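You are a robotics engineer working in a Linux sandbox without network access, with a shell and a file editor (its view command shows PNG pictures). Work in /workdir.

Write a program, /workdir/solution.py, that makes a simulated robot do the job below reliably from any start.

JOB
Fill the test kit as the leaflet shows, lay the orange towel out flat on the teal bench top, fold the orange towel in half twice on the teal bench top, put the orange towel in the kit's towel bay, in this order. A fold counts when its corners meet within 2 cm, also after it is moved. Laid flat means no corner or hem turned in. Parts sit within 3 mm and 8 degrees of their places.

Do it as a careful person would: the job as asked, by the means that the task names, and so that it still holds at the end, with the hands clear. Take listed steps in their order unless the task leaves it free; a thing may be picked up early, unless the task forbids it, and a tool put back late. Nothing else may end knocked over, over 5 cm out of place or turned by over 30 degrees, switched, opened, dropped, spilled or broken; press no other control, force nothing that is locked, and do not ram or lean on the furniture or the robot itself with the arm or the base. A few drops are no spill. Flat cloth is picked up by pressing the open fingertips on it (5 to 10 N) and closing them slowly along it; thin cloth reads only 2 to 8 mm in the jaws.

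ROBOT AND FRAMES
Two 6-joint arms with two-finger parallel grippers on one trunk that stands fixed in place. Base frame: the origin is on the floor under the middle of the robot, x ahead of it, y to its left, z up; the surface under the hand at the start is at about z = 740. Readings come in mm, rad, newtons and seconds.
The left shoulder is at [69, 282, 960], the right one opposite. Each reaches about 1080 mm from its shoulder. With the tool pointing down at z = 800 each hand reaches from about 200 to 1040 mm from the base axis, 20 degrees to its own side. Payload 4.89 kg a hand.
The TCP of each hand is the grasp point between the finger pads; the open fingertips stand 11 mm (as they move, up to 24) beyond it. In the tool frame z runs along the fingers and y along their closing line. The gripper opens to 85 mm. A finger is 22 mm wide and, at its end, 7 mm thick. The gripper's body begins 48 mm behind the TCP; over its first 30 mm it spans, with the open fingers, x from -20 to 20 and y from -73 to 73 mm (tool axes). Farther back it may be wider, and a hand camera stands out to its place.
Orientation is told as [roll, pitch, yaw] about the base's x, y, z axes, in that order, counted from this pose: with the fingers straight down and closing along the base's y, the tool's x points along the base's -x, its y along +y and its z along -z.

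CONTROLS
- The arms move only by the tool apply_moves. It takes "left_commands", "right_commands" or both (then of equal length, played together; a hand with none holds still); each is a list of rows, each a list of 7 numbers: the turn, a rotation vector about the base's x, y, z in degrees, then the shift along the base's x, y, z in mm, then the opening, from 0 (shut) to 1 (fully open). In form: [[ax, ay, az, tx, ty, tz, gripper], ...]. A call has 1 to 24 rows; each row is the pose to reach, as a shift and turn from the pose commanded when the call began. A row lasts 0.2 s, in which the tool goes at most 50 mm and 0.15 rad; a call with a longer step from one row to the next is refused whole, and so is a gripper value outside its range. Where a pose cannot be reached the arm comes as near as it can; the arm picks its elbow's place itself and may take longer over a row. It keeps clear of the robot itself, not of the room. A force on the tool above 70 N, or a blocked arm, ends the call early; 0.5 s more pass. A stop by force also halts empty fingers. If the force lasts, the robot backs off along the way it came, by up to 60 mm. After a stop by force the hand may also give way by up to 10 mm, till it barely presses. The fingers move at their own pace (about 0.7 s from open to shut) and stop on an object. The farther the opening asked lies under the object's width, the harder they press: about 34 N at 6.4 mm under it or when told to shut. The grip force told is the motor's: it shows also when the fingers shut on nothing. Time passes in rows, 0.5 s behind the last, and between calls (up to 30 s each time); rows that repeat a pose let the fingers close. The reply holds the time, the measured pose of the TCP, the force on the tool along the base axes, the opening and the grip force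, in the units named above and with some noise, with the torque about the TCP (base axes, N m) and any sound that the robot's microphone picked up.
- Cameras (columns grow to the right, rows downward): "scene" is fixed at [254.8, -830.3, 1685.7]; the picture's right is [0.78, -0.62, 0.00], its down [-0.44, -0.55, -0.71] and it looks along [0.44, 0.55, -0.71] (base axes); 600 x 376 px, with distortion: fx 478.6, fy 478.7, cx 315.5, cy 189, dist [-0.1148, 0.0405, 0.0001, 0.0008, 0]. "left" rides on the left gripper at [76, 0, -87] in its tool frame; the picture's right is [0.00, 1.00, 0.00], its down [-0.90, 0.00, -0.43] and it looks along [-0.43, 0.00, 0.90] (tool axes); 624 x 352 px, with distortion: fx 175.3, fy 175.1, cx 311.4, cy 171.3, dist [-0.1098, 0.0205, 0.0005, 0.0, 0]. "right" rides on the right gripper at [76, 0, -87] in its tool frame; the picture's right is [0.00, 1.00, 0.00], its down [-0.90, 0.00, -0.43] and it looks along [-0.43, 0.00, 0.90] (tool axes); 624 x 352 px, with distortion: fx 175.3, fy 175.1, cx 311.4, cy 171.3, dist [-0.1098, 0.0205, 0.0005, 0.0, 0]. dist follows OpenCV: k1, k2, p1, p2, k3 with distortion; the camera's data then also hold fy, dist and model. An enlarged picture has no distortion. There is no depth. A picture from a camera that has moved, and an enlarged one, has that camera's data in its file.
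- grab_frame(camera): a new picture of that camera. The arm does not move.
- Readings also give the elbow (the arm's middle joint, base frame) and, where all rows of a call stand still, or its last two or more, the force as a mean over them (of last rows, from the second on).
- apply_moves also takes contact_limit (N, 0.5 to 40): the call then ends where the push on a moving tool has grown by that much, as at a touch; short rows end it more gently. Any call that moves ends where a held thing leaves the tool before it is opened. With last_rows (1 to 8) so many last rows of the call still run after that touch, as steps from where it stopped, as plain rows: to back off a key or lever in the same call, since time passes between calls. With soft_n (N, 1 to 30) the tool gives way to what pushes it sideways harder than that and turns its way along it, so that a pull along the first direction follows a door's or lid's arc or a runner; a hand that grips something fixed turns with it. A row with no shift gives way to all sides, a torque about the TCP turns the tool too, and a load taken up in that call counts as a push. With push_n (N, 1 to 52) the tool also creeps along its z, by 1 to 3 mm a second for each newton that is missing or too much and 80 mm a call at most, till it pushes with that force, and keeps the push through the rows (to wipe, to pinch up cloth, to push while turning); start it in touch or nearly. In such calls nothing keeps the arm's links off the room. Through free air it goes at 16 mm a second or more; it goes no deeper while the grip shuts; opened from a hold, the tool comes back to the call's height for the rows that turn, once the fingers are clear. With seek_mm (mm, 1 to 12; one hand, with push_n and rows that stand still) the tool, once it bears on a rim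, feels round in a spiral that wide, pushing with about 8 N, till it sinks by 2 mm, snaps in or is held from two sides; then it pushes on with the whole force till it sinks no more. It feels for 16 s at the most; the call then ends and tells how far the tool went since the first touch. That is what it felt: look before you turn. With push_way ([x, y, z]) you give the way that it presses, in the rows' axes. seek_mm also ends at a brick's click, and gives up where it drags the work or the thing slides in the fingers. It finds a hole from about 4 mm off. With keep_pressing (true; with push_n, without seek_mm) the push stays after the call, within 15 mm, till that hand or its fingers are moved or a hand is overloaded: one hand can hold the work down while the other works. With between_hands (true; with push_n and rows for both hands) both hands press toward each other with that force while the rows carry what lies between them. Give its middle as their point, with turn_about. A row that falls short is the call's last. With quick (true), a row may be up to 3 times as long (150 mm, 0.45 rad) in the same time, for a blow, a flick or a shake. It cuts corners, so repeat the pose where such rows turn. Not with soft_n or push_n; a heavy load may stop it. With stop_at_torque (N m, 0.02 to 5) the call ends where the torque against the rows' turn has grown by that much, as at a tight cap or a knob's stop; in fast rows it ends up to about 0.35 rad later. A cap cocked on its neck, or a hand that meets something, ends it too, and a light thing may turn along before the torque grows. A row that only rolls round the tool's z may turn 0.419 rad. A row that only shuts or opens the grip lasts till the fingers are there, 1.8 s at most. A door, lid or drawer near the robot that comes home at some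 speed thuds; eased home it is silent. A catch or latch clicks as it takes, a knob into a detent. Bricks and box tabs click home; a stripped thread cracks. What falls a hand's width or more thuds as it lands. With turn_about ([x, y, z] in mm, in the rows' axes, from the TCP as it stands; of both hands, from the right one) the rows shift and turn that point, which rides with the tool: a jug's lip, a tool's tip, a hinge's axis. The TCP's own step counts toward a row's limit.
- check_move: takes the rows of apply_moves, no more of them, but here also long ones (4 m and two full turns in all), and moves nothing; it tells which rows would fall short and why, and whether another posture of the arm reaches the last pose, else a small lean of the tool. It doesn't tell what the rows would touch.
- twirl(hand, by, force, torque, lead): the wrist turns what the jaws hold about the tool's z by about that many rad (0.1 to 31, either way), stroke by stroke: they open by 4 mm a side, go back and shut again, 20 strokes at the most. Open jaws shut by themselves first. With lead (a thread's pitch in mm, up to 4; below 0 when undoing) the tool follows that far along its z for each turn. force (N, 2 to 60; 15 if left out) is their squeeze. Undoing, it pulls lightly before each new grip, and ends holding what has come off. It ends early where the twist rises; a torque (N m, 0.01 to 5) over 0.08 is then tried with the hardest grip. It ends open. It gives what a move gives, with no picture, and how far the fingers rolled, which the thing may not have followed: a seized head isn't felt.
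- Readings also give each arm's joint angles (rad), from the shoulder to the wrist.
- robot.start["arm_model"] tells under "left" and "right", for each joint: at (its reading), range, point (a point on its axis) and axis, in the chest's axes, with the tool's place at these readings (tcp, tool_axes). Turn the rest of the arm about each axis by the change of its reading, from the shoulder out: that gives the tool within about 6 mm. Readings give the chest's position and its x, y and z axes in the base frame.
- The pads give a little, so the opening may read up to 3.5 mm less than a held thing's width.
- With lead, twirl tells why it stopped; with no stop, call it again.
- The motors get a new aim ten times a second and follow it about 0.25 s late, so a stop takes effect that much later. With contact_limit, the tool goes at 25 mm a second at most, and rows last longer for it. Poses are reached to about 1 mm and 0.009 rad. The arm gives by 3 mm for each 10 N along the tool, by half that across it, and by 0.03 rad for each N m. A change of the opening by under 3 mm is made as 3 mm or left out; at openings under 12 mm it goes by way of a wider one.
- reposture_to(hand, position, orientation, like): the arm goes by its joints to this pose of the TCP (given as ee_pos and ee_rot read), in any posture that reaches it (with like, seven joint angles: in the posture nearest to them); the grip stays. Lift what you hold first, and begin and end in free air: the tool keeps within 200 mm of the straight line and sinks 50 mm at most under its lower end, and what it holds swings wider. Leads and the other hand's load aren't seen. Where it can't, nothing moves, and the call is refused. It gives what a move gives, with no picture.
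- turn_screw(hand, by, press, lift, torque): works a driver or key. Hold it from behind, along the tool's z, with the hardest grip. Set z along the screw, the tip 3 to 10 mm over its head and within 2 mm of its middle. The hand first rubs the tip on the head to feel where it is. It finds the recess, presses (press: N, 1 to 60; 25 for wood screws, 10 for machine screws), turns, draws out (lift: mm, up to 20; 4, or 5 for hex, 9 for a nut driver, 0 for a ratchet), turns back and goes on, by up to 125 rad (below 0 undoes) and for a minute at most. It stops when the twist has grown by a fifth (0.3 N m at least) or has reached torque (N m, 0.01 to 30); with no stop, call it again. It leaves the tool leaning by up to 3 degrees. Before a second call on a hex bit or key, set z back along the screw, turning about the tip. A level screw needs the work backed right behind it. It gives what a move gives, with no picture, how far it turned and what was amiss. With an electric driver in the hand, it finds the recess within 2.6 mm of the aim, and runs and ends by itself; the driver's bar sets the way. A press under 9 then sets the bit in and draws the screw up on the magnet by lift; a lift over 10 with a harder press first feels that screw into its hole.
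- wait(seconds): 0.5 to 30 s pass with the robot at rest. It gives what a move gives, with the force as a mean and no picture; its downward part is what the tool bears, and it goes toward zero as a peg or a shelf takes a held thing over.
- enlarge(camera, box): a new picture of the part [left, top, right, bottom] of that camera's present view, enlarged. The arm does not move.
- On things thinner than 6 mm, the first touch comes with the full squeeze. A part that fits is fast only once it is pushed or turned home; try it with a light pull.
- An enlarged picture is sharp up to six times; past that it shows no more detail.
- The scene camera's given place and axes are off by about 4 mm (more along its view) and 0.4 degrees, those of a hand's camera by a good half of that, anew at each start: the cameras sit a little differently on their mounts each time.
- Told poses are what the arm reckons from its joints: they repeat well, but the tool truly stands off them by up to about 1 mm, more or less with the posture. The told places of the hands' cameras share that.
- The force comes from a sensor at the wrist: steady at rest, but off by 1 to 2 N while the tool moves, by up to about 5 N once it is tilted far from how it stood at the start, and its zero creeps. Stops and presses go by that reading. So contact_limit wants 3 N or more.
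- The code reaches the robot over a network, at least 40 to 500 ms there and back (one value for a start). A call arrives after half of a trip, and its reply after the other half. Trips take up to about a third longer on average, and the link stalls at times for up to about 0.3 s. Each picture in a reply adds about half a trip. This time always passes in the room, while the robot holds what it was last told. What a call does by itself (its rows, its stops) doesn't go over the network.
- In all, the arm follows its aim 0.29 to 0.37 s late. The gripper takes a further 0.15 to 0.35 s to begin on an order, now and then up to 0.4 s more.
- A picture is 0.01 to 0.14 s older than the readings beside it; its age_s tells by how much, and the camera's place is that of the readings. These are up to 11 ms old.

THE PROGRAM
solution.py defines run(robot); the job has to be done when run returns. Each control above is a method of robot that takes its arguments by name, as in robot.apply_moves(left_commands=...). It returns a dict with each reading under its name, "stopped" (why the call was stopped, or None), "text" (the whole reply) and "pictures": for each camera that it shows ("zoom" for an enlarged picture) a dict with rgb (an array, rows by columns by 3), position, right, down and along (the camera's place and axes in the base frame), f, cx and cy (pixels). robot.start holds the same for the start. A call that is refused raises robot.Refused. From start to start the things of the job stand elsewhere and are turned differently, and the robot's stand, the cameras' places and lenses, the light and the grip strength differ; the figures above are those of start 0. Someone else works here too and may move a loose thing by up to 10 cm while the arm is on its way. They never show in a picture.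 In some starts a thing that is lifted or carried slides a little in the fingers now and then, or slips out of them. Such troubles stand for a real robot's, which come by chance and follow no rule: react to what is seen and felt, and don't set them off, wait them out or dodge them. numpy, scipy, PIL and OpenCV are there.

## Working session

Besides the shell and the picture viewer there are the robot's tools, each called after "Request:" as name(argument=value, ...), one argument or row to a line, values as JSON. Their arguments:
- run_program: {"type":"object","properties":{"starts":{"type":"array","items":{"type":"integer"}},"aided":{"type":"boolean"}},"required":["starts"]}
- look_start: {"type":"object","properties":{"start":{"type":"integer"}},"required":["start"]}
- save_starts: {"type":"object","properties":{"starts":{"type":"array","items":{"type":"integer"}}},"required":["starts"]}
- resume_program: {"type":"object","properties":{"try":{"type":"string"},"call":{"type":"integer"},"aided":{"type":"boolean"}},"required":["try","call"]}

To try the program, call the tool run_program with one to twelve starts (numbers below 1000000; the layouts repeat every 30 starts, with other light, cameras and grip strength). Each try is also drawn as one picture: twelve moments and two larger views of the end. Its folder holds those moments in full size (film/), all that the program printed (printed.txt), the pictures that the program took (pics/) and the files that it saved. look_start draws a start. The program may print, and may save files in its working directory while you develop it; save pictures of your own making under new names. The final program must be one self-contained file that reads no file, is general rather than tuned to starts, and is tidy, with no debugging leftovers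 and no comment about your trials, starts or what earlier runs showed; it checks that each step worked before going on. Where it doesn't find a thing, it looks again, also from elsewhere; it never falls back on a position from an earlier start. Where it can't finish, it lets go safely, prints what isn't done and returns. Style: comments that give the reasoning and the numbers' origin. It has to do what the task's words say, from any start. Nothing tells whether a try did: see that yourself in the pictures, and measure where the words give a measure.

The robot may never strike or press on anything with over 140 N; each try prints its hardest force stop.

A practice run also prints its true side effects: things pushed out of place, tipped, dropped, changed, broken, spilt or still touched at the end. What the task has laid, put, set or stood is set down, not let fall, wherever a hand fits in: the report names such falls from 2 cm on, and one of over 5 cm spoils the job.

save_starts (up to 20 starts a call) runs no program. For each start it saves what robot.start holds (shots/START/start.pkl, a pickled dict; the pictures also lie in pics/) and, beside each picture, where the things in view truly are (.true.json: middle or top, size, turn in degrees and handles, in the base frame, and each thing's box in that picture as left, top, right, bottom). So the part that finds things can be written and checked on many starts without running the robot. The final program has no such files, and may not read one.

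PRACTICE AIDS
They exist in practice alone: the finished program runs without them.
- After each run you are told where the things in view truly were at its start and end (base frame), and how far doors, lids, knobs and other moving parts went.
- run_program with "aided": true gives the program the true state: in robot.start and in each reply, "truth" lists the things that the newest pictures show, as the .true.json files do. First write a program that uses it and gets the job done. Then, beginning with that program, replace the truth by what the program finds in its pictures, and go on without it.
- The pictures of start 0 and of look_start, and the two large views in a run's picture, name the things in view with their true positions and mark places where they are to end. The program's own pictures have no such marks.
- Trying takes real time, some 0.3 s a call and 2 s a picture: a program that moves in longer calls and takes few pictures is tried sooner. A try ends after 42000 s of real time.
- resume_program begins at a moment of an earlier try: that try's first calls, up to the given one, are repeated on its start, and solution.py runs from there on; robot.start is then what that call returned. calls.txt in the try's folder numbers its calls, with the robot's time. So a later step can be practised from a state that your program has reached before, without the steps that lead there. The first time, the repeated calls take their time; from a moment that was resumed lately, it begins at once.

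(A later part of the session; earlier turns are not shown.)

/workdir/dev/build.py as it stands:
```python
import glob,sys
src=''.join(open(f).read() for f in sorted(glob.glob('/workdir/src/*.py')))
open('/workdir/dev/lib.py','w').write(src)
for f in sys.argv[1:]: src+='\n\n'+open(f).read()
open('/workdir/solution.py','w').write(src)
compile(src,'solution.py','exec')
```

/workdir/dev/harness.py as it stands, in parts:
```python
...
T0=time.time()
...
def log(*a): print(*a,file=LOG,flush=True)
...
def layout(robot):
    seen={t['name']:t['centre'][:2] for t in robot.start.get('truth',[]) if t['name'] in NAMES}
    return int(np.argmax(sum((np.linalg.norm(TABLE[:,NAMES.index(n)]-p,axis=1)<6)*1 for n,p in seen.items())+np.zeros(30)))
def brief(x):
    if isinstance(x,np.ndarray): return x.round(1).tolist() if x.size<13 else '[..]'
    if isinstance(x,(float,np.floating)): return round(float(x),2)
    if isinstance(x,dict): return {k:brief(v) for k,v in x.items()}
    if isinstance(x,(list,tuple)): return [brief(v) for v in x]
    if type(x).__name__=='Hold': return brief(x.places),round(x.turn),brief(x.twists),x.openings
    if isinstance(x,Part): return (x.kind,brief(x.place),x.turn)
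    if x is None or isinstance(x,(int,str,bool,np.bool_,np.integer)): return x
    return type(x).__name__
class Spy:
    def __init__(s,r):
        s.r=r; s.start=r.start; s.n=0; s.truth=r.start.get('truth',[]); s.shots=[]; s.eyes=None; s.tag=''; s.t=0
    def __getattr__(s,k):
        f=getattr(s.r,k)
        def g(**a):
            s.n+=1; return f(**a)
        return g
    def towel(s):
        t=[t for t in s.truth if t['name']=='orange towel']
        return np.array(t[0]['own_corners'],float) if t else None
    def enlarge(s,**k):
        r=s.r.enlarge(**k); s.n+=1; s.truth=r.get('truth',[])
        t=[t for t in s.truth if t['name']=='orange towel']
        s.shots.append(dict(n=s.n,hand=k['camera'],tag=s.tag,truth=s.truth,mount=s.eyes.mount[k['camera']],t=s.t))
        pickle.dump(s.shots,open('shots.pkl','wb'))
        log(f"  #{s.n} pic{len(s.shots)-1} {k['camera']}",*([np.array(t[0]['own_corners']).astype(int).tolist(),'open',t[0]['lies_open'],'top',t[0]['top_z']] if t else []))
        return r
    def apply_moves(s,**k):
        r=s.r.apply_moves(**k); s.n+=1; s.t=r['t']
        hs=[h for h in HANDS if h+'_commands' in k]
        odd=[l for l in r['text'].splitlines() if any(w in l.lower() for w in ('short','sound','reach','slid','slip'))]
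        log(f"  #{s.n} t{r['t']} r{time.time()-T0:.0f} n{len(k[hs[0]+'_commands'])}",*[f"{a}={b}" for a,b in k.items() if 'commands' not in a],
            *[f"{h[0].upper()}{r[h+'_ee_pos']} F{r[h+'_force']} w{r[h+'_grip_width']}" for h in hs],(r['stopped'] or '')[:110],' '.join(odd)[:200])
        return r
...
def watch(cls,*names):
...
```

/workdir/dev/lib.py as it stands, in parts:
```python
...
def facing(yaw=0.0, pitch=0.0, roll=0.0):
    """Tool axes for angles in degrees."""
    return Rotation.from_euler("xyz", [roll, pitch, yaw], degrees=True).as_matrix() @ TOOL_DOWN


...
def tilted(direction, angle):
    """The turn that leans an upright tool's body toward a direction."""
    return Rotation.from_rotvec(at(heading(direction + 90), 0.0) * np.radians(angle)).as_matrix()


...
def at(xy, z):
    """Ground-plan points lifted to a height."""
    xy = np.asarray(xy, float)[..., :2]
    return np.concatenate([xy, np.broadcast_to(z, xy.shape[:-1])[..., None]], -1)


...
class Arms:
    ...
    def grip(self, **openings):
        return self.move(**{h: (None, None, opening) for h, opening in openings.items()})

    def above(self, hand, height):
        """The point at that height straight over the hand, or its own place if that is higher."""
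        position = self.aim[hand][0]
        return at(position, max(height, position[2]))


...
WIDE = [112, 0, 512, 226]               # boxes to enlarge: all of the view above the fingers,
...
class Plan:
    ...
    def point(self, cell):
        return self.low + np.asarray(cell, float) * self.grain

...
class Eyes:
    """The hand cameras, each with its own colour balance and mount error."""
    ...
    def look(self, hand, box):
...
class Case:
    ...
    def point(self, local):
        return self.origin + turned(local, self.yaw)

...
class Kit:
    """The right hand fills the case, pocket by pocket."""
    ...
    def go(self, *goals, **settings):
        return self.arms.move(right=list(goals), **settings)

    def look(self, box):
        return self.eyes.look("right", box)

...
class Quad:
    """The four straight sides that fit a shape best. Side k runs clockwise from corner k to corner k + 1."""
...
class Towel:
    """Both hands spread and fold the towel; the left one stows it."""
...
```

```bash
cd /workdir && ls runs/017_start30 runs/017_start30/film | head -30; tail -5 runs/017_start30/calls.txt; grep -l "left the tool\|slip" runs/01[378]_start*/log.txt | head -30; grep -h "held thing\|slip" runs/01[378]_start*/log.txt | cut -c1-220 | head -20
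```

```text
runs/017_start30:
calls.txt
film
film.png
log.txt
pics
printed.txt
shots.pkl
solution.py

runs/017_start30/film:
00_0s.png
01_20s.png
02_42s.png
03_62s.png
04_79s.png
05_104s.png
06_129s.png
07_167s.png
08_221s.png
09_267s.png
10_341s.png
11_392s.png
173 387.2 s apply_moves
174 388.6 s apply_moves
175 391.0 s apply_moves
176 391.2 s enlarge
177 391.6 s enlarge
runs/013_start13/log.txt
runs/013_start20/log.txt
runs/017_start30/log.txt
runs/017_start35/log.txt
runs/017_start37/log.txt
runs/018_start46/log.txt
runs/018_start48/log.txt
runs/018_start49/log.txt
runs/018_start50/log.txt
runs/018_start53/log.txt
  #69 t105.8 r413 n11 R[432.7, -214.6, 836.1] F[-0.1, 0.6, -0.6] w0.0 stopped in row 7 (right hand): the held thing left the tool; the commanded pose is now the measured one 
  #63 t120.9 r507 n14 R[527.3, -37.4, 836.4] F[-0.6, 0.0, 0.4] w0.0 stopped in row 6 (right hand): the held thing left the tool; the commanded pose is now the measured one 
  #49 t68.8 r227 n8 R[506.9, -53.8, 830.2] F[-0.2, 0.4, -0.2] w35.7 stopped in row 5 (right hand): the held thing left the tool; the commanded pose is now the measured one 
  #59 t83.8 r270 n10 R[514.5, -164.0, 830.4] F[0.3, 0.1, -0.1] w16.8 stopped in row 9 (right hand): the held thing left the tool; the commanded pose is now the measured one 
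  #227 t436.4 r3364 n2 R[488.5, 70.7, 786.5] F[0.6, 0.8, 0.2] w0.0 stopped in row 2 (right hand): the held thing left the tool; the commanded pose is now the measured one 
  #112 t167.0 r582 n10 R[615.2, -71.3, 840.2] F[1.7, -1.1, 1.0] w0.0 stopped in row 6 (right hand): the held thing left the tool; the commanded pose is now the measured one 
  #142 t202.5 r751 n12 L[612.2, 218.9, 899.0] F[-0.3, -0.3, -1.2] w0.0 R[463.7, 274.6, 897.9] F[0.7, -0.9, -0.1] w3.2 stopped in row 5 (left hand): the held thing left the tool; the commanded pose is now the measured one
  #189 t323.6 r2492 n15 contact_limit=3 L[651.6, 76.1, 1063.5] F[0.0, 0.0, -1.3] w3.2 R[421.6, 76.1, 1064.3] F[1.3, -1.2, 0.5] w0.0 stopped in row 8 (right hand): the held thing left the tool; the commanded pose is now t
  #88 t147.3 r564 n10 R[543.5, -294.1, 840.3] F[0.9, -0.5, -0.6] w0.0 stopped in row 6 (right hand): the held thing left the tool; the commanded pose is now the measured one 
  #54 t120.9 r544 n15 R[628.2, -17.8, 834.9] F[0.5, 0.3, -0.4] w0.0 stopped in row 4 (right hand): the held thing left the tool; the commanded pose is now the measured one 
  #210 t420.0 r3444 n2 L[707.4, -130.5, 780.0] F[0.4, 0.0, -0.5] w0.0 R[454.7, -61.7, 779.8] F[0.0, -0.3, -0.2] w2.4 stopped in row 2 (left hand): the held thing left the tool; the commanded pose is now the measured one 
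  #16 t24.7 r95 n23 R[465.8, -394.6, 830.4] F[0.3, 0.6, 0.0] w28.1 stopped in row 22 (right hand): the held thing left the tool; the commanded pose is now the measured one 
  #124 t203.9 r952 n11 push_n=8 L[709.9, 242.1, 764.3] F[-0.3, 0.4, 1.6] w11.6 R[537.6, 159.4, 766.6] F[0.2, -0.3, 1.7] w10.8 stopped in row 9 (right hand): the held thing left the tool; the commanded pose is now the mea
```

```bash
cd /workdir && python3 - <<'E'
p='dev/harness.py'; s=open(p).read()
s=s.replace("""    def __getattr__(s,k):
        f=getattr(s.r,k)
""","""    def __getattr__(s,k):
        f=getattr(s.r,k)
        if k=='Refused': return f
""")
s=s.replace("""        r=s.r.apply_moves(**k); s.n+=1; s.t=r['t']
""","""        if s.t>s.cap or time.time()-T0>s.realcap: raise Cap()
        try: r=s.r.apply_moves(**k)
        except s.r.Refused as e: log('REFUSED',e,k); raise
        s.n+=1; s.t=r['t']
""")
s=s.replace("s.tag=''; s.t=0","s.tag=''; s.t=0; s.cap=1e9; s.realcap=1e9")
s=s.replace("class Spy:","class Cap(Exception): pass\nclass Spy:")
s=s.replace("    if isinstance(x,Part): return (x.kind,brief(x.place),x.turn)","    if isinstance(x,Part): return (x.kind,brief(x.place),brief(x.turn),x.tilt,x.base)\n    if type(x).__name__=='Quad': return 'Q',x.lengths.round().tolist(),x.blunt.round(1).tolist(),round(float(x.ragged),1)\n    if type(x).__name__=='Shape': return 'S',round(float(x.share),3),brief(x.middle),brief(Quad(x))")
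s+='''
def hook(robot):
    global SPY
    SPY=Spy(robot); init=Eyes.__init__
    def new(self,r): init(self,r); SPY.eyes=self
    Eyes.__init__=new
    return SPY
def kit_report(truth):
    T=[t for t in truth if t['name'].split()[-1] in('gauge','adapter','coupling')]
    return len(T),sum(t['foot_top_z'][0]==752 and t['tilt']<3 for t in T)
real_run=run
'''
open(p,'w').write(s)
E
cat > dev/x12.py <<'E'
def run(robot):
    spy=hook(robot); L=layout(robot); v=L%12; spy.cap=430
    watch(Kit,'calibrate','survey','approach','take','aim_at_pocket','insert','locate_case','clear_spot','examine','set_aside','fetch','quarter_turn','stand_up','clear_case')
    # pocket number, where (case frame, None = here), lean, height of the TCP
    PLAN={0:[(3,None,70,790)],1:[(6,None,70,790)],2:[(1,None,80,800)],3:[(5,None,70,785),(7,None,0,850)],4:[(4,(120,20),0,830),(6,(120,-30),60,815)],5:[(6,(-30,34),0,830),(2,(130,0),0,830)],
          6:[(0,(-40,30),0,830),(8,None,-65,790)],7:[(2,None,55,815),(4,None,-70,790)],8:[(4,(110,0),60,815)],9:[],10:[(6,(-65,60),25,835),(3,(-60,-30),0,830)],11:[(1,(120,20),65,830)]}[v]
    if L==21: PLAN=[]
    log('variant',v,PLAN); aim=Kit.aim_at_pocket; ev=[]
    def dropping(self,part,number,yaw,hold):
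        for d in PLAN:
            if d[0]==number:
                PLAN.remove(d); _,where,lean,z=d; a=self.arms
                xy=part.place if where is None else self.case.point(where)
                self.go((a.above('right',870),None,None),(at(xy,870),facing(90),None))
                self.go((at(xy,850),tilted(90,lean)@facing(90) if lean>=0 else tilted(-90,-lean*0.65)@facing(90),None))
                self.go((at(xy,z+(0 if abs(lean)<60 else 10)),None,None),step=15,options={'contact_limit':4}); log('DROP',d)
                a.grip(right=85); self.go((at(xy,860),None,None),(at(xy,870),facing(0),0)); a.grip(right=0)
                spy.tag='drop'; self.look(WIDE)
                ev.append([(t['name'].replace('test ',''),t['foot_top_z'][0],t['tilt']) for t in spy.truth if 'test' in t['name'] and 'kit' not in t['name'] and (t['tilt']>3 or t['foot_top_z'][0] not in(740,752))])
                break
        return aim(self,part,number,yaw,hold)
    Kit.aim_at_pocket=dropping
    def only(self): print('kit',kit_report(spy.truth))
    Towel.put_away=only
    try: real_run(spy)
    except Cap: print('cap')
    except Exception: log(traceback.format_exc()); print('ERR',traceback.format_exc()[-300:])
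    print(v,'t',spy.t,*ev)
E
python3 dev/build.py dev/harness.py dev/x12.py && python3 -c "
import ast,sys,builtins
src=open('/workdir/dev/lib.py').read(); t=ast.parse(src)
defined={n.id for n in ast.walk(t) if isinstance(n,ast.Name) and isinstance(n.ctx,ast.Store)}|{n.name for n in ast.walk(t) if isinstance(n,(ast.FunctionDef,ast.ClassDef))}|{a.arg for n in ast.walk(t) if isinstance(n,ast.arguments) for a in n.args+n.kwonlyargs+[x for x in (n.vararg,n.kwarg) if x]}|{(a.asname or a.name) for n in ast.walk(t) if isinstance(n,(ast.Import,ast.ImportFrom)) for a in n.names}|set(dir(builtins))|{n.name for n in ast.walk(t) if isinstance(n,ast.ExceptHandler)}
print({n.id for n in ast.walk(t) if isinstance(n,ast.Name)}-defined)
attrs={n.attr for n in ast.walk(t) if isinstance(n,ast.Attribute) and isinstance(n.ctx,ast.Load)}
have={n.attr for n in ast.walk(t) if isinstance(n,ast.Attribute) and isinstance(n.ctx,ast.Store)}|{n.name for n in ast.walk(t) if isinstance(n,ast.FunctionDef)}
import numpy,cv2,scipy.ndimage
print(sorted(a for a in attrs-have if not any(hasattr(m,a) for m in (numpy,cv2,scipy.ndimage,numpy.ndarray,numpy.linalg,list,dict,str))))
"
```

```text
set()
['Refused', 'apply_moves', 'as_matrix', 'as_rotvec', 'default_rng', 'enlarge', 'from_euler', 'from_matrix', 'from_rotvec', 'fun', 'start', 'uniform', 'x']
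```

Request:
run_program(
  starts=[60,61,62,63,64,65,66,67,68,51,70,71],
  aided=true,
)

```text
start 60: the program ran to its end; ended at 234 s after 138 calls; force stops 0; side effects: none; picture: runs/023_start60/film.png
truly, at the start (base frame, mm): blue test gauge middle [508.0, 44.0, 755.0], turned -125.0 degrees; green test gauge middle [410.0, -153.0, 755.0], turned -144.0 degrees; red test gauge middle [662.0, -26.0, 755.0], turned -79.0 degrees; small test adapter middle [653.0, 70.0, 756.0], turned -102.0 degrees; test coupling middle [500.0, -47.0, 758.0], turned 111.0 degrees; medium test adapter middle [533.0, -139.0, 756.0], turned -115.0 degrees; test coupling middle [682.0, -179.0, 758.0], turned -141.0 degrees; large test adapter middle [685.0, -119.0, 756.0], turned 107.0 degrees; test coupling middle [589.0, -114.0, 758.0], turned 39.0 degrees; orange towel middle [544.0, 254.0, 754.0], its own corners [[600.0, 275.0, 741.0], [654.0, 211.0, 745.0], [461.0, 249.0, 741.0], [454.0, 353.0, 741.0]], 34% lying open; teal bench top top [700.0, -20.0, 740.0], turned -90.0 degrees; kit's towel bay top [622.0, -345.0, 744.0], turned -90.0 degrees; test kit leaflet middle [898.0, -186.0, 873.0], turned -90.0 degrees; test kit case middle [558.0, -345.0, 754.0], turned -90.0 degrees
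truly, at the end (base frame, mm): blue test gauge middle [488.0, -278.0, 767.0], turned -92.0 degrees; green test gauge middle [488.0, -345.0, 767.0], turned -90.0 degrees; red test gauge middle [487.0, -414.0, 767.0], turned -91.0 degrees; small test adapter middle [422.0, -293.0, 768.0], turned -91.0 degrees; test coupling middle [421.0, -262.0, 770.0], turned 111.0 degrees; medium test adapter middle [422.0, -360.0, 768.0], turned -91.0 degrees; test coupling middle [422.0, -327.0, 770.0], turned -139.0 degrees; large test adapter middle [423.0, -427.0, 768.0], turned 150.0 degrees; test coupling middle [423.0, -393.0, 770.0], turned 40.0 degrees; orange towel middle [544.0, 254.0, 754.0], its own corners [[600.0, 275.0, 741.0], [654.0, 211.0, 745.0], [461.0, 249.0, 741.0], [454.0, 353.0, 741.0]], 34% lying open; teal bench top top [700.0, -20.0, 740.0], turned -90.0 degrees; kit's towel bay top [622.0, -345.0, 744.0], turned -90.0 degrees; test kit case middle [558.0, -345.0, 754.0], turned -90.0 degrees; test kit leaflet middle [898.0, -186.0, 873.0], turned -90.0 degrees
kit (9, 9)
Done: the kit is full, and the towel lies folded in its bay.
0 t 233.5 []

start 61: the program ran to its end; ended at 257 s after 166 calls; force stops 0; side effects: none; picture: runs/023_start61/film.png
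truly, at the start (base frame, mm): blue test gauge middle [652.0, 85.0, 755.0], turned 90.0 degrees; green test gauge middle [481.0, -119.0, 755.0], turned 121.0 degrees; red test gauge middle [544.0, -23.0, 755.0], turned -175.0 degrees; small test adapter middle [346.0, 92.0, 756.0], turned -11.0 degrees; test coupling middle [366.0, -61.0, 758.0], turned 129.0 degrees; medium test adapter middle [457.0, 152.0, 756.0], turned -38.0 degrees; test coupling middle [673.0, -120.0, 758.0], turned 51.0 degrees; large test adapter middle [436.0, -20.0, 756.0], turned -87.0 degrees; test coupling middle [429.0, 61.0, 758.0], turned 89.0 degrees; orange towel middle [522.0, 233.0, 755.0], its own corners [[570.0, 243.0, 741.0], [613.0, 189.0, 746.0], [436.0, 221.0, 741.0], [513.0, 322.0, 744.0]], 30% lying open; teal bench top top [650.0, 30.0, 740.0], turned -90.0 degrees; kit's towel bay top [572.0, -295.0, 744.0], turned -90.0 degrees; test kit leaflet middle [830.0, -134.0, 873.0], turned -88.0 degrees; test kit case middle [508.0, -295.0, 754.0], turned -90.0 degrees
truly, at the end (base frame, mm): blue test gauge middle [436.0, -227.0, 767.0], turned -93.0 degrees; green test gauge middle [436.0, -295.0, 767.0], turned -90.0 degrees; red test gauge middle [437.0, -363.0, 767.0], turned -92.0 degrees; small test adapter middle [373.0, -243.0, 768.0], turned 28.0 degrees; test coupling middle [372.0, -343.0, 770.0], turned -133.0 degrees; medium test adapter middle [372.0, -310.0, 768.0], turned -28.0 degrees; test coupling middle [372.0, -277.0, 770.0], turned 49.0 degrees; large test adapter middle [372.0, -377.0, 768.0], turned -89.0 degrees; test coupling middle [372.0, -211.0, 770.0], turned 90.0 degrees; orange towel middle [521.0, 232.0, 755.0], its own corners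 [[570.0, 243.0, 741.0], [614.0, 190.0, 747.0], [426.0, 214.0, 741.0], [513.0, 322.0, 744.0]], 30% lying open; teal bench top top [650.0, 30.0, 740.0], turned -90.0 degrees; kit's towel bay top [572.0, -295.0, 744.0], turned -90.0 degrees; test kit case middle [508.0, -295.0, 754.0], turned -90.0 degrees; test kit leaflet middle [830.0, -134.0, 873.0], turned -88.0 degrees
kit (9, 9)
Done: the kit is full, and the towel lies folded in its bay.
1 t 257.4 [('coupling', 740.0, 90)]

start 62: the program ran to its end; ended at 432 s after 220 calls; force stops 0; side effects: none; picture: runs/023_start62/film.png
truly, at the start (base frame, mm): blue test gauge middle [578.0, -77.0, 755.0], turned 122.0 degrees; green test gauge middle [658.0, -162.0, 755.0], turned -70.0 degrees; red test gauge middle [707.0, -72.0, 755.0], turned -17.0 degrees; small test adapter middle [604.0, 123.0, 756.0], turned -89.0 degrees; test coupling middle [493.0, -144.0, 758.0], turned -46.0 degrees; medium test adapter middle [532.0, 9.0, 756.0], turned 16.0 degrees; test coupling middle [629.0, 22.0, 758.0], turned 11.0 degrees; large test adapter middle [432.0, -47.0, 756.0], turned -84.0 degrees; test coupling middle [635.0, 73.0, 758.0], turned 38.0 degrees; orange towel middle [518.0, 266.0, 756.0], its own corners [[581.0, 296.0, 741.0], [634.0, 237.0, 749.0], [456.0, 250.0, 741.0], [427.0, 374.0, 744.0]], 39% lying open; teal bench top top [700.0, -20.0, 740.0], turned -90.0 degrees; kit's towel bay top [622.0, -345.0, 744.0], turned -90.0 degrees; test kit case middle [558.0, -345.0, 754.0], turned -90.0 degrees; test kit leaflet middle [903.0, -209.0, 873.0], turned -87.0 degrees
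truly, at the end (base frame, mm): blue test gauge middle [578.0, -77.0, 755.0], turned 122.0 degrees; green test gauge middle [657.0, -162.0, 755.0], turned -69.0 degrees; red test gauge middle [679.0, -156.0, 785.0], turned 20.0 degrees; small test adapter middle [604.0, 123.0, 756.0], turned -89.0 degrees; test coupling middle [493.0, -144.0, 758.0], turned -46.0 degrees; medium test adapter middle [532.0, 9.0, 756.0], turned 16.0 degrees; test coupling middle [629.0, 22.0, 758.0], turned 11.0 degrees; large test adapter middle [432.0, -47.0, 756.0], turned -84.0 degrees; test coupling middle [635.0, 73.0, 758.0], turned 38.0 degrees; orange towel middle [518.0, 266.0, 756.0], its own corners [[581.0, 296.0, 741.0], [634.0, 237.0, 749.0], [456.0, 250.0, 741.0], [427.0, 374.0, 744.0]], 39% lying open; teal bench top top [700.0, -20.0, 740.0], turned -90.0 degrees; kit's towel bay top [622.0, -345.0, 744.0], turned -90.0 degrees; test kit leaflet middle [903.0, -209.0, 873.0], turned -87.0 degrees; test kit case middle [558.0, -345.0, 754.0], turned -90.0 degrees
cap
2 t 431.4

start 63: the program ran to its end; ended at 419 s after 254 calls; force stops 0; side effects: none; picture: runs/023_start63/film.png
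truly, at the start (base frame, mm): blue test gauge middle [688.0, -179.0, 755.0], turned -108.0 degrees; green test gauge middle [569.0, -178.0, 755.0], turned 5.0 degrees; red test gauge middle [600.0, -274.0, 755.0], turned 57.0 degrees; small test adapter middle [809.0, -110.0, 756.0], turned -131.0 degrees; test coupling middle [797.0, -241.0, 758.0], turned 157.0 degrees; medium test adapter middle [470.0, -296.0, 756.0], turned -24.0 degrees; test coupling middle [473.0, -30.0, 758.0], turned -33.0 degrees; large test adapter middle [795.0, -163.0, 756.0], turned -92.0 degrees; test coupling middle [593.0, -27.0, 758.0], turned 95.0 degrees; orange towel middle [568.0, 126.0, 755.0], its own corners [[624.0, 176.0, 741.0], [682.0, 121.0, 765.0], [490.0, 68.0, 741.0], [459.0, 184.0, 741.0]], 40% lying open; teal bench top top [750.0, -120.0, 740.0], turned -90.0 degrees; kit's towel bay top [672.0, -445.0, 744.0], turned -90.0 degrees; test kit case middle [608.0, -445.0, 754.0], turned -90.0 degrees
truly, at the end (base frame, mm): blue test gauge middle [536.0, -377.0, 767.0], turned -90.0 degrees; green test gauge middle [537.0, -446.0, 767.0], turned -87.0 degrees; red test gauge middle [536.0, -513.0, 767.0], turned -86.0 degrees; small test adapter middle [472.0, -394.0, 768.0], turned -33.0 degrees; test coupling middle [472.0, -494.0, 770.0], turned 60.0 degrees; medium test adapter middle [472.0, -461.0, 768.0], turned -26.0 degrees; test coupling middle [471.0, -427.0, 770.0], turned 169.0 degrees; large test adapter middle [472.0, -528.0, 768.0], turned -90.0 degrees; test coupling middle [472.0, -362.0, 770.0], turned 96.0 degrees; orange towel middle [568.0, 126.0, 755.0], its own corners [[624.0, 176.0, 741.0], [682.0, 121.0, 765.0], [490.0, 68.0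, 741.0], [459.0, 184.0, 741.0]], 40% lying open; teal bench top top [750.0, -120.0, 740.0], turned -90.0 degrees; kit's towel bay top [672.0, -445.0, 744.0], turned -90.0 degrees; test kit case middle [608.0, -445.0, 754.0], turned -90.0 degrees; test kit leaflet middle [963.0, -246.0, 873.0], turned -85.0 degrees
kit (9, 9)
Done: the kit is full, and the towel lies folded in its bay.
3 t 419.0 [] [('coupling', 737.0, 90)]

start 64: the program ran to its end; ended at 312 s after 206 calls; force stops 0; side effects: none; picture: runs/023_start64/film.png
truly, at the start (base frame, mm): blue test gauge middle [656.0, -119.0, 755.0], turned 16.0 degrees; green test gauge middle [528.0, -83.0, 755.0], turned -138.0 degrees; red test gauge middle [543.0, 32.0, 755.0], turned 65.0 degrees; small test adapter middle [368.0, -9.0, 756.0], turned 133.0 degrees; test coupling middle [377.0, 61.0, 758.0], turned -124.0 degrees; medium test adapter middle [377.0, -83.0, 756.0], turned 130.0 degrees; test coupling middle [662.0, -31.0, 758.0], turned 139.0 degrees; large test adapter middle [665.0, -195.0, 756.0], turned 72.0 degrees; test coupling middle [440.0, 17.0, 758.0], turned -30.0 degrees; orange towel middle [427.0, 246.0, 753.0], its own corners [[481.0, 307.0, 741.0], [555.0, 263.0, 755.0], [341.0, 159.0, 741.0], [312.0, 299.0, 742.0]], 43% lying open; teal bench top top [600.0, -20.0, 740.0], turned -90.0 degrees; kit's towel bay top [522.0, -345.0, 744.0], turned -90.0 degrees; test kit leaflet middle [813.0, -195.0, 873.0], turned -90.0 degrees; test kit case middle [458.0, -345.0, 754.0], turned -90.0 degrees
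truly, at the end (base frame, mm): blue test gauge middle [388.0, -277.0, 767.0], turned -88.0 degrees; green test gauge middle [388.0, -345.0, 767.0], turned -91.0 degrees; red test gauge middle [388.0, -414.0, 767.0], turned -89.0 degrees; small test adapter middle [323.0, -293.0, 768.0], turned 151.0 degrees; test coupling middle [322.0, -327.0, 770.0], turned -124.0 degrees; medium test adapter middle [322.0, -360.0, 768.0], turned -88.0 degrees; test coupling middle [322.0, -260.0, 770.0], turned 140.0 degrees; large test adapter middle [322.0, -427.0, 768.0], turned 92.0 degrees; test coupling middle [322.0, -393.0, 770.0], turned 27.0 degrees; orange towel middle [427.0, 246.0, 753.0], its own corners [[481.0, 307.0, 741.0], [555.0, 263.0, 755.0], [341.0, 159.0, 741.0], [312.0, 299.0, 742.0]], 43% lying open; teal bench top top [600.0, -20.0, 740.0], turned -90.0 degrees; kit's towel bay top [522.0, -345.0, 744.0], turned -90.0 degrees; test kit case middle [458.0, -345.0, 754.0], turned -90.0 degrees; test kit leaflet middle [813.0, -195.0, 873.0], turned -90.0 degrees
kit (9, 9)
Done: the kit is full, and the towel lies folded in its bay.
4 t 312.1 [('medium adapter', 744.0, 0)] [('coupling', 740.0, 90)]

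start 65: the program ran to its end; ended at 430 s after 226 calls; force stops 0; side effects: none; picture: runs/023_start65/film.png
truly, at the start (base frame, mm): blue test gauge middle [538.0, 10.0, 755.0], turned 173.0 degrees; green test gauge middle [493.0, 103.0, 755.0], turned -23.0 degrees; red test gauge middle [685.0, 30.0, 755.0], turned -93.0 degrees; small test adapter middle [793.0, 110.0, 756.0], turned -55.0 degrees; test coupling middle [754.0, -7.0, 758.0], turned -62.0 degrees; medium test adapter middle [649.0, 118.0, 756.0], turned 121.0 degrees; test coupling middle [802.0, 34.0, 758.0], turned 118.0 degrees; large test adapter middle [639.0, -78.0, 756.0], turned -177.0 degrees; test coupling middle [758.0, -87.0, 758.0], turned 155.0 degrees; orange towel middle [639.0, 288.0, 755.0], its own corners [[692.0, 291.0, 741.0], [739.0, 235.0, 742.0], [552.0, 299.0, 741.0], [653.0, 374.0, 741.0]], 31% lying open; teal bench top top [750.0, 30.0, 740.0], turned -90.0 degrees; kit's towel bay top [672.0, -295.0, 744.0], turned -90.0 degrees; test kit case middle [608.0, -295.0, 754.0], turned -90.0 degrees
truly, at the end (base frame, mm): blue test gauge middle [538.0, -227.0, 767.0], turned -90.0 degrees; green test gauge middle [538.0, -296.0, 767.0], turned -91.0 degrees; red test gauge middle [537.0, -363.0, 767.0], turned -91.0 degrees; small test adapter middle [473.0, -244.0, 768.0], turned -33.0 degrees; test coupling middle [472.0, -277.0, 770.0], turned -63.0 degrees; medium test adapter middle [472.0, -311.0, 768.0], turned 91.0 degrees; test coupling middle [472.0, -211.0, 770.0], turned 118.0 degrees; large test adapter middle [472.0, -378.0, 768.0], turned -148.0 degrees; test coupling middle [472.0, -343.0, 770.0], turned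 94.0 degrees; orange towel middle [639.0, 288.0, 755.0], its own corners [[692.0, 291.0, 741.0], [739.0, 235.0, 742.0], [552.0, 299.0, 741.0], [653.0, 374.0, 741.0]], 31% lying open; teal bench top top [750.0, 30.0, 740.0], turned -90.0 degrees; kit's towel bay top [672.0, -295.0, 744.0], turned -90.0 degrees; test kit case middle [608.0, -295.0, 754.0], turned -90.0 degrees
cap
5 t 430.2 [('blue gauge', 744.0, 0)] [('coupling', 764.0, 0)]

start 66: the program ran to its end; ended at 273 s after 170 calls; force stops 0; side effects: none; picture: runs/023_start66/film.png
truly, at the start (base frame, mm): blue test gauge middle [443.0, 19.0, 755.0], turned -28.0 degrees; green test gauge middle [623.0, -169.0, 755.0], turned 123.0 degrees; red test gauge middle [363.0, -100.0, 755.0], turned -56.0 degrees; small test adapter middle [368.0, 0.0, 756.0], turned -1.0 degrees; test coupling middle [647.0, 52.0, 758.0], turned -92.0 degrees; medium test adapter middle [568.0, 85.0, 756.0], turned 58.0 degrees; test coupling middle [531.0, -78.0, 758.0], turned 7.0 degrees; large test adapter middle [527.0, -170.0, 756.0], turned 35.0 degrees; test coupling middle [588.0, -105.0, 758.0], turned -122.0 degrees; orange towel middle [458.0, 249.0, 759.0], its own corners [[507.0, 277.0, 741.0], [552.0, 219.0, 774.0], [363.0, 202.0, 741.0], [435.0, 330.0, 776.0]], 29% lying open; teal bench top top [650.0, -20.0, 740.0], turned -90.0 degrees; kit's towel bay top [572.0, -345.0, 744.0], turned -90.0 degrees; test kit case middle [508.0, -345.0, 754.0], turned -90.0 degrees; test kit leaflet middle [847.0, -227.0, 873.0], turned -88.0 degrees
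truly, at the end (base frame, mm): blue test gauge middle [437.0, -277.0, 767.0], turned -91.0 degrees; green test gauge middle [437.0, -344.0, 767.0], turned -91.0 degrees; red test gauge middle [437.0, -413.0, 767.0], turned -89.0 degrees; small test adapter middle [373.0, -293.0, 768.0], turned -25.0 degrees; test coupling middle [372.0, -261.0, 770.0], turned 49.0 degrees; medium test adapter middle [372.0, -359.0, 768.0], turned 88.0 degrees; test coupling middle [371.0, -392.0, 770.0], turned 6.0 degrees; large test adapter middle [373.0, -426.0, 768.0], turned 33.0 degrees; test coupling middle [373.0, -327.0, 770.0], turned -122.0 degrees; orange towel middle [458.0, 249.0, 759.0], its own corners [[507.0, 277.0, 741.0], [552.0, 219.0, 774.0], [363.0, 202.0, 741.0], [435.0, 330.0, 776.0]], 29% lying open; teal bench top top [650.0, -20.0, 740.0], turned -90.0 degrees; kit's towel bay top [572.0, -345.0, 744.0], turned -90.0 degrees; test kit case middle [508.0, -345.0, 754.0], turned -90.0 degrees; test kit leaflet middle [847.0, -227.0, 873.0], turned -88.0 degrees
kit (9, 9)
Done: the kit is full, and the towel lies folded in its bay.
6 t 272.3 [('red gauge', 764.0, 0)] []

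start 67: the program ran to its end; ended at 403 s after 238 calls; force stops 0; side effects: none; picture: runs/023_start67/film.png
truly, at the start (base frame, mm): blue test gauge middle [627.0, 0.0, 755.0], turned 179.0 degrees; green test gauge middle [728.0, 89.0, 755.0], turned 164.0 degrees; red test gauge middle [489.0, 105.0, 755.0], turned 92.0 degrees; small test adapter middle [430.0, 124.0, 756.0], turned 85.0 degrees; test coupling middle [722.0, 29.0, 758.0], turned -23.0 degrees; medium test adapter middle [604.0, 115.0, 756.0], turned 15.0 degrees; test coupling middle [601.0, 68.0, 758.0], turned -26.0 degrees; large test adapter middle [414.0, -106.0, 756.0], turned 156.0 degrees; test coupling middle [518.0, 46.0, 758.0], turned 64.0 degrees; orange towel middle [524.0, 271.0, 756.0], its own corners [[575.0, 297.0, 741.0], [634.0, 261.0, 754.0], [441.0, 216.0, 741.0], [484.0, 356.0, 755.0]], 32% lying open; teal bench top top [700.0, 30.0, 740.0], turned -90.0 degrees; kit's towel bay top [622.0, -295.0, 744.0], turned -90.0 degrees; test kit case middle [558.0, -295.0, 754.0], turned -90.0 degrees; test kit leaflet middle [902.0, -118.0, 873.0], turned -88.0 degrees
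truly, at the end (base frame, mm): blue test gauge middle [487.0, -226.0, 767.0], turned -92.0 degrees; green test gauge middle [487.0, -295.0, 767.0], turned -92.0 degrees; red test gauge middle [487.0, -363.0, 767.0], turned -90.0 degrees; small test adapter middle [422.0, -242.0, 768.0], turned 94.0 degrees; test coupling middle [422.0, -211.0, 770.0], turned -24.0 degrees; medium test adapter middle [423.0, -309.0, 768.0], turned -90.0 degrees; test coupling middle [422.0, -277.0, 770.0], turned 76.0 degrees; large test adapter middle [422.0, -376.0, 768.0], turned 150.0 degrees; test coupling middle [423.0, -343.0, 770.0], turned 68.0 degrees; orange towel middle [524.0, 271.0, 756.0], its own corners [[575.0, 297.0, 741.0], [634.0, 261.0, 754.0], [441.0, 216.0, 741.0], [484.0, 356.0, 755.0]], 32% lying open; teal bench top top [700.0, 30.0, 740.0], turned -90.0 degrees; kit's towel bay top [622.0, -295.0, 744.0], turned -90.0 degrees; test kit case middle [558.0, -295.0, 754.0], turned -90.0 degrees; test kit leaflet middle [902.0, -118.0, 873.0], turned -88.0 degrees
kit (9, 9)
Done: the kit is full, and the towel lies folded in its bay.
7 t 402.3 [] [('medium adapter', 732.0, 97)]

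start 68: the program ran to its end; ended at 301 s after 183 calls; force stops 0; side effects: none; picture: runs/023_start68/film.png
truly, at the start (base frame, mm): blue test gauge middle [482.0, 67.0, 755.0], turned 17.0 degrees; green test gauge middle [659.0, -4.0, 755.0], turned -89.0 degrees; red test gauge middle [677.0, -151.0, 755.0], turned 83.0 degrees; small test adapter middle [826.0, -16.0, 756.0], turned 130.0 degrees; test coupling middle [483.0, -79.0, 758.0], turned -13.0 degrees; medium test adapter middle [805.0, -203.0, 756.0], turned -34.0 degrees; test coupling middle [574.0, 47.0, 758.0], turned -122.0 degrees; large test adapter middle [665.0, 105.0, 756.0], turned 4.0 degrees; test coupling middle [756.0, -137.0, 758.0], turned -154.0 degrees; orange towel middle [557.0, 245.0, 753.0], its own corners [[611.0, 255.0, 741.0], [658.0, 204.0, 743.0], [467.0, 221.0, 741.0], [535.0, 322.0, 747.0]], 33% lying open; teal bench top top [750.0, -20.0, 740.0], turned -90.0 degrees; kit's towel bay top [672.0, -345.0, 744.0], turned -90.0 degrees; test kit case middle [608.0, -345.0, 754.0], turned -90.0 degrees; test kit leaflet middle [968.0, -160.0, 873.0], turned -92.0 degrees
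truly, at the end (base frame, mm): blue test gauge middle [541.0, -277.0, 767.0], turned -90.0 degrees; green test gauge middle [541.0, -344.0, 767.0], turned -90.0 degrees; red test gauge middle [540.0, -413.0, 767.0], turned -90.0 degrees; small test adapter middle [476.0, -291.0, 768.0], turned 149.0 degrees; test coupling middle [476.0, -391.0, 770.0], turned 9.0 degrees; medium test adapter middle [476.0, -358.0, 768.0], turned 93.0 degrees; test coupling middle [477.0, -260.0, 770.0], turned -120.0 degrees; large test adapter middle [476.0, -426.0, 768.0], turned 29.0 degrees; test coupling middle [476.0, -325.0, 770.0], turned -154.0 degrees; orange towel middle [557.0, 245.0, 753.0], its own corners [[611.0, 255.0, 741.0], [658.0, 204.0, 743.0], [467.0, 221.0, 741.0], [535.0, 322.0, 747.0]], 33% lying open; teal bench top top [750.0, -20.0, 740.0], turned -90.0 degrees; kit's towel bay top [675.0, -345.0, 744.0], turned -90.0 degrees; test kit case middle [611.0, -345.0, 754.0], turned -90.0 degrees; test kit leaflet middle [968.0, -160.0, 873.0], turned -92.0 degrees
kit (9, 9)
Done: the kit is full, and the towel lies folded in its bay.
8 t 301.1 [('medium adapter', 744.0, 0)]

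start 51: the program ran to its end; ended at 297 s after 231 calls; force stops 0; side effects: none; picture: runs/023_start51/film.png
truly, at the start (base frame, mm): blue test gauge middle [493.0, 3.0, 755.0], turned -103.0 degrees; green test gauge middle [611.0, -31.0, 755.0], turned -89.0 degrees; red test gauge middle [784.0, 40.0, 755.0], turned -125.0 degrees; small test adapter middle [655.0, 164.0, 756.0], turned -105.0 degrees; test coupling middle [723.0, -28.0, 758.0], turned 9.0 degrees; medium test adapter middle [708.0, -136.0, 756.0], turned 102.0 degrees; test coupling middle [688.0, -80.0, 758.0], turned -13.0 degrees; large test adapter middle [644.0, 68.0, 756.0], turned -64.0 degrees; test coupling middle [505.0, 128.0, 758.0], turned 52.0 degrees; orange towel middle [593.0, 290.0, 755.0], its own corners [[645.0, 312.0, 741.0], [699.0, 249.0, 743.0], [484.0, 272.0, 741.0], [598.0, 368.0, 747.0]], 31% lying open; teal bench top top [750.0, 30.0, 740.0], turned -90.0 degrees; kit's towel bay top [672.0, -295.0, 744.0], turned -90.0 degrees; test kit case middle [608.0, -295.0, 754.0], turned -90.0 degrees
truly, at the end (base frame, mm): blue test gauge middle [538.0, -228.0, 767.0], turned -91.0 degrees; green test gauge middle [538.0, -296.0, 767.0], turned -91.0 degrees; red test gauge middle [538.0, -364.0, 767.0], turned -90.0 degrees; small test adapter middle [472.0, -244.0, 768.0], turned -89.0 degrees; test coupling middle [473.0, -278.0, 770.0], turned 9.0 degrees; medium test adapter middle [472.0, -310.0, 768.0], turned 91.0 degrees; test coupling middle [688.0, -80.0, 758.0], turned -13.0 degrees; large test adapter middle [473.0, -378.0, 768.0], turned -90.0 degrees; test coupling middle [473.0, -343.0, 770.0], turned 52.0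 degrees; orange towel middle [593.0, 290.0, 755.0], its own corners [[645.0, 312.0, 741.0], [699.0, 249.0, 743.0], [484.0, 272.0, 741.0], [598.0, 368.0, 747.0]], 31% lying open; teal bench top top [750.0, 30.0, 740.0], turned -90.0 degrees; kit's towel bay top [672.0, -295.0, 744.0], turned -90.0 degrees; test kit leaflet middle [958.0, -80.0, 873.0], turned -84.0 degrees; test kit case middle [608.0, -295.0, 754.0], turned -90.0 degrees
Not done: the kit is not full. Pockets still empty: coupling. The towel is not stowed.
9 t 297.2

start 70: the program ran to its end; ended at 412 s after 264 calls; force stops 0; side effects: none; picture: runs/023_start70/film.png
truly, at the start (base frame, mm): blue test gauge middle [739.0, -122.0, 755.0], turned -118.0 degrees; green test gauge middle [754.0, 15.0, 755.0], turned 158.0 degrees; red test gauge middle [649.0, -86.0, 755.0], turned -151.0 degrees; small test adapter middle [582.0, -103.0, 756.0], turned 155.0 degrees; test coupling middle [479.0, -111.0, 758.0], turned 87.0 degrees; medium test adapter middle [523.0, -85.0, 756.0], turned 139.0 degrees; test coupling middle [476.0, -151.0, 758.0], turned -84.0 degrees; large test adapter middle [570.0, -164.0, 756.0], turned 73.0 degrees; test coupling middle [493.0, -195.0, 758.0], turned 14.0 degrees; orange towel middle [588.0, 197.0, 754.0], its own corners [[641.0, 210.0, 741.0], [693.0, 154.0, 745.0], [493.0, 188.0, 741.0], [575.0, 273.0, 745.0]], 33% lying open; teal bench top top [750.0, -20.0, 740.0], turned -90.0 degrees; kit's towel bay top [672.0, -345.0, 744.0], turned -90.0 degrees; test kit case middle [608.0, -345.0, 754.0], turned -90.0 degrees; test kit leaflet middle [944.0, -231.0, 873.0], turned -83.0 degrees
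truly, at the end (base frame, mm): blue test gauge middle [536.0, -279.0, 767.0], turned -90.0 degrees; green test gauge middle [537.0, -345.0, 767.0], turned -93.0 degrees; red test gauge middle [537.0, -415.0, 767.0], turned -91.0 degrees; small test adapter middle [472.0, -294.0, 768.0], turned 149.0 degrees; test coupling middle [472.0, -329.0, 770.0], turned 55.0 degrees; medium test adapter middle [472.0, -362.0, 768.0], turned 151.0 degrees; test coupling middle [472.0, -395.0, 770.0], turned -70.0 degrees; large test adapter middle [472.0, -429.0, 768.0], turned -149.0 degrees; test coupling middle [471.0, -262.0, 770.0], turned -131.0 degrees; orange towel middle [588.0, 197.0, 754.0], its own corners [[641.0, 210.0, 741.0], [693.0, 154.0, 745.0], [493.0, 188.0, 741.0], [575.0, 273.0, 745.0]], 33% lying open; teal bench top top [750.0, -20.0, 740.0], turned -90.0 degrees; kit's towel bay top [672.0, -346.0, 744.0], turned -90.0 degrees; test kit case middle [608.0, -346.0, 754.0], turned -90.0 degrees; test kit leaflet middle [944.0, -231.0, 873.0], turned -83.0 degrees
kit (9, 9)
Done: the kit is full, and the towel lies folded in its bay.
10 t 411.7 [('large adapter', 764.0, 0)] [('coupling', 761.0, 89)]

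start 71: the program ran to its end; ended at 365 s after 216 calls; force stops 0; side effects: none; picture: runs/023_start71/film.png
truly, at the start (base frame, mm): blue test gauge middle [337.0, -27.0, 755.0], turned -151.0 degrees; green test gauge middle [566.0, -119.0, 755.0], turned -114.0 degrees; red test gauge middle [481.0, 24.0, 755.0], turned 85.0 degrees; small test adapter middle [571.0, -254.0, 756.0], turned -44.0 degrees; test coupling middle [591.0, -52.0, 758.0], turned -157.0 degrees; medium test adapter middle [331.0, -148.0, 756.0], turned 15.0 degrees; test coupling middle [445.0, -95.0, 758.0], turned -14.0 degrees; large test adapter middle [515.0, -247.0, 756.0], turned 86.0 degrees; test coupling middle [495.0, -134.0, 758.0], turned -37.0 degrees; orange towel middle [402.0, 125.0, 758.0], its own corners [[458.0, 141.0, 741.0], [507.0, 86.0, 765.0], [302.0, 96.0, 741.0], [382.0, 212.0, 765.0]], 31% lying open; teal bench top top [600.0, -70.0, 740.0], turned -90.0 degrees; kit's towel bay top [522.0, -395.0, 744.0], turned -90.0 degrees; test kit leaflet middle [764.0, -44.0, 873.0], turned -93.0 degrees; test kit case middle [458.0, -395.0, 754.0], turned -90.0 degrees
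truly, at the end (base frame, mm): blue test gauge middle [388.0, -327.0, 767.0], turned -93.0 degrees; green test gauge middle [387.0, -396.0, 767.0], turned -91.0 degrees; red test gauge middle [388.0, -463.0, 767.0], turned -88.0 degrees; small test adapter middle [322.0, -343.0, 768.0], turned -30.0 degrees; test coupling middle [322.0, -310.0, 770.0], turned -161.0 degrees; medium test adapter middle [322.0, -411.0, 768.0], turned -97.0 degrees; test coupling middle [322.0, -376.0, 770.0], turned -12.0 degrees; large test adapter middle [322.0, -478.0, 768.0], turned 91.0 degrees; test coupling middle [322.0, -443.0, 770.0], turned -4.0 degrees; orange towel middle [402.0, 125.0, 758.0], its own corners [[458.0, 141.0, 741.0], [507.0, 86.0, 765.0], [302.0, 96.0, 741.0], [382.0, 212.0, 765.0]], 31% lying open; teal bench top top [600.0, -70.0, 740.0], turned -90.0 degrees; kit's towel bay top [522.0, -395.0, 744.0], turned -90.0 degrees; test kit case middle [458.0, -395.0, 754.0], turned -90.0 degrees
kit (9, 9)
Done: the kit is full, and the towel lies folded in its bay.
11 t 364.6 [('green gauge', 744.0, 0)]
```

```bash
cd /workdir && grep -v "^  #.* n[0-9]* R" runs/023_start62/log.txt | cut -c1-150 | head -90
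```

```text
variant 2 [(1, None, 80, 800)]
  #1 t2.2 r6 n7 L[479.5, 469.5, 1079.7] F[-0.3, -0.5, 1.0] w85.3  
calibrate 
locate_case 
  #3 pic0 right [[581, 296, 741], [634, 237, 749], [456, 250, 741], [427, 374, 744]] open 0.39 top 788.0
locate_case -> View
  #6 pic1 right [[581, 296, 741], [634, 237, 749], [456, 250, 741], [427, 374, 744]] open 0.39 top 788.0
  #8 pic2 right [[581, 296, 741], [634, 237, 749], [456, 250, 741], [427, 374, 744]] open 0.39 top 788.0
approach red 
survey red 
  #10 pic3 right [[581, 296, 741], [634, 237, 749], [456, 250, 741], [427, 374, 744]] open 0.39 top 788.0
  #12 pic4 right [[581, 296, 741], [634, 237, 749], [456, 250, 741], [427, 374, 744]] open 0.39 top 788.0
approach -> ('red', [708.5, -70.4], 206.0, 0, 740.0)
take ('red', [708.5, -70.4], 206.0, 0, 740.0) 0.0 
  #14 t24.4 r74 n1 contact_limit=5 R[708.2, -71.0, 777.0] F[0.5, -0.1, 0.5] w64.1  
take -> 37.25
aim_at_pocket ('red', [708.5, -70.4], 206.0, 0, 740.0) 0 -72.0 37.25 
aim_at_pocket -> False
clear_case 
locate_case 
  #18 pic5 right [[581, 296, 741], [634, 237, 749], [456, 250, 741], [427, 374, 744]] open 0.39 top 788.0
locate_case -> View
approach red 
survey red 
  #20 pic6 right [[581, 296, 741], [634, 237, 749], [456, 250, 741], [427, 374, 744]] open 0.39 top 788.0
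  #22 pic7 right [[581, 296, 741], [634, 237, 749], [456, 250, 741], [427, 374, 744]] open 0.39 top 788.0
stand_up ('red', [691.8, -144.9], None, 0, 740.0) 
examine ('red', [691.8, -144.9], None, 0, 740.0) 
  #24 pic8 right [[581, 296, 741], [634, 237, 749], [456, 250, 741], [427, 374, 744]] open 0.39 top 788.0
approach red 
survey red 
  #26 pic9 right [[581, 296, 741], [634, 237, 749], [456, 250, 741], [427, 374, 744]] open 0.39 top 788.0
  #28 pic10 right [[581, 296, 741], [634, 237, 749], [456, 250, 741], [427, 374, 744]] open 0.39 top 788.0
stand_up ('red', [692.1, -145.5], None, 0, 740.0) 
examine ('red', [692.1, -145.5], None, 0, 740.0) 
  #30 pic11 right [[581, 296, 741], [634, 237, 749], [456, 250, 741], [427, 374, 744]] open 0.39 top 788.0
approach red 
survey red 
  #32 pic12 right [[581, 296, 741], [634, 237, 749], [456, 250, 741], [427, 374, 744]] open 0.39 top 788.0
  #34 pic13 right [[581, 296, 741], [634, 237, 749], [456, 250, 741], [427, 374, 744]] open 0.39 top 788.0
stand_up ('red', [690.0, -146.0], None, 0, 740.0) 
examine ('red', [690.0, -146.0], None, 0, 740.0) 
  #36 pic14 right [[581, 296, 741], [634, 237, 749], [456, 250, 741], [427, 374, 744]] open 0.39 top 788.0
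approach red 
survey red 
  #38 pic15 right [[581, 296, 741], [634, 237, 749], [456, 250, 741], [427, 374, 744]] open 0.39 top 788.0
  #40 pic16 right [[581, 296, 741], [634, 237, 749], [456, 250, 741], [427, 374, 744]] open 0.39 top 788.0
stand_up ('red', [690.3, -145.6], None, 0, 740.0) 
examine ('red', [690.3, -145.6], None, 0, 740.0) 
  #42 pic17 right [[581, 296, 741], [634, 237, 749], [456, 250, 741], [427, 374, 744]] open 0.39 top 788.0
approach red 
survey red 
  #44 pic18 right [[581, 296, 741], [634, 237, 749], [456, 250, 741], [427, 374, 744]] open 0.39 top 788.0
  #46 pic19 right [[581, 296, 741], [634, 237, 749], [456, 250, 741], [427, 374, 744]] open 0.39 top 788.0
stand_up ('red', [692.0, -145.0], None, 0, 740.0) 
examine ('red', [692.0, -145.0], None, 0, 740.0) 
  #48 pic20 right [[581, 296, 741], [634, 237, 749], [456, 250, 741], [427, 374, 744]] open 0.39 top 788.0
approach red 
survey red 
  #50 pic21 right [[581, 296, 741], [634, 237, 749], [456, 250, 741], [427, 374, 744]] open 0.39 top 788.0
  #52 pic22 right [[581, 296, 741], [634, 237, 749], [456, 250, 741], [427, 374, 744]] open 0.39 top 788.0
stand_up ('red', [696.0, -145.1], None, 0, 740.0) 
examine ('red', [696.0, -145.1], None, 0, 740.0) 
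  #54 pic23 right [[581, 296, 741], [634, 237, 749], [456, 250, 741], [427, 374, 744]] open 0.39 top 788.0
approach red 
survey red 
  #56 pic24 right [[581, 296, 741], [634, 237, 749], [456, 250, 741], [427, 374, 744]] open 0.39 top 788.0
  #58 pic25 right [[581, 296, 741], [634, 237, 749], [456, 250, 741], [427, 374, 744]] open 0.39 top 788.0
stand_up ('red', [689.9, -146.3], None, 0, 740.0) 
examine ('red', [689.9, -146.3], None, 0, 740.0) 
  #60 pic26 right [[581, 296, 741], [634, 237, 749], [456, 250, 741], [427, 374, 744]] open 0.39 top 788.0
approach red 
survey red 
  #62 pic27 right [[581, 296, 741], [634, 237, 749], [456, 250, 741], [427, 374, 744]] open 0.39 top 788.0
  #64 pic28 right [[581, 296, 741], [634, 237, 749], [456, 250, 741], [427, 374, 744]] open 0.39 top 788.0
stand_up ('red', [696.0, -145.9], None, 0, 740.0) 
examine ('red', [696.0, -145.9], None, 0, 740.0) 
  #66 pic29 right [[581, 296, 741], [634, 237, 749], [456, 250, 741], [427, 374, 744]] open 0.39 top 788.0
approach red 
survey red 
  #68 pic30 right [[581, 296, 741], [634, 237, 749], [456, 250, 741], [427, 374, 744]] open 0.39 top 788.0
  #70 pic31 right [[581, 296, 741], [634, 237, 749], [456, 250, 741], [427, 374, 744]] open 0.39 top 788.0
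stand_up ('red', [690.3, -145.5], None, 0, 740.0) 
examine ('red', [690.3, -145.5], None, 0, 740.0) 
  #72 pic32 right [[581, 296, 741], [634, 237, 749], [456, 250, 741], [427, 374, 744]] open 0.39 top 788.0
approach red 
survey red 
  #74 pic33 right [[581, 296, 741], [634, 237, 749], [456, 250, 741], [427, 374, 744]] open 0.39 top 788.0
  #76 pic34 right [[581, 296, 741], [634, 237, 749], [456, 250, 741], [427, 374, 744]] open 0.39 top 788.0
stand_up ('red', [691.2, -145.0], None, 0, 740.0) 
```

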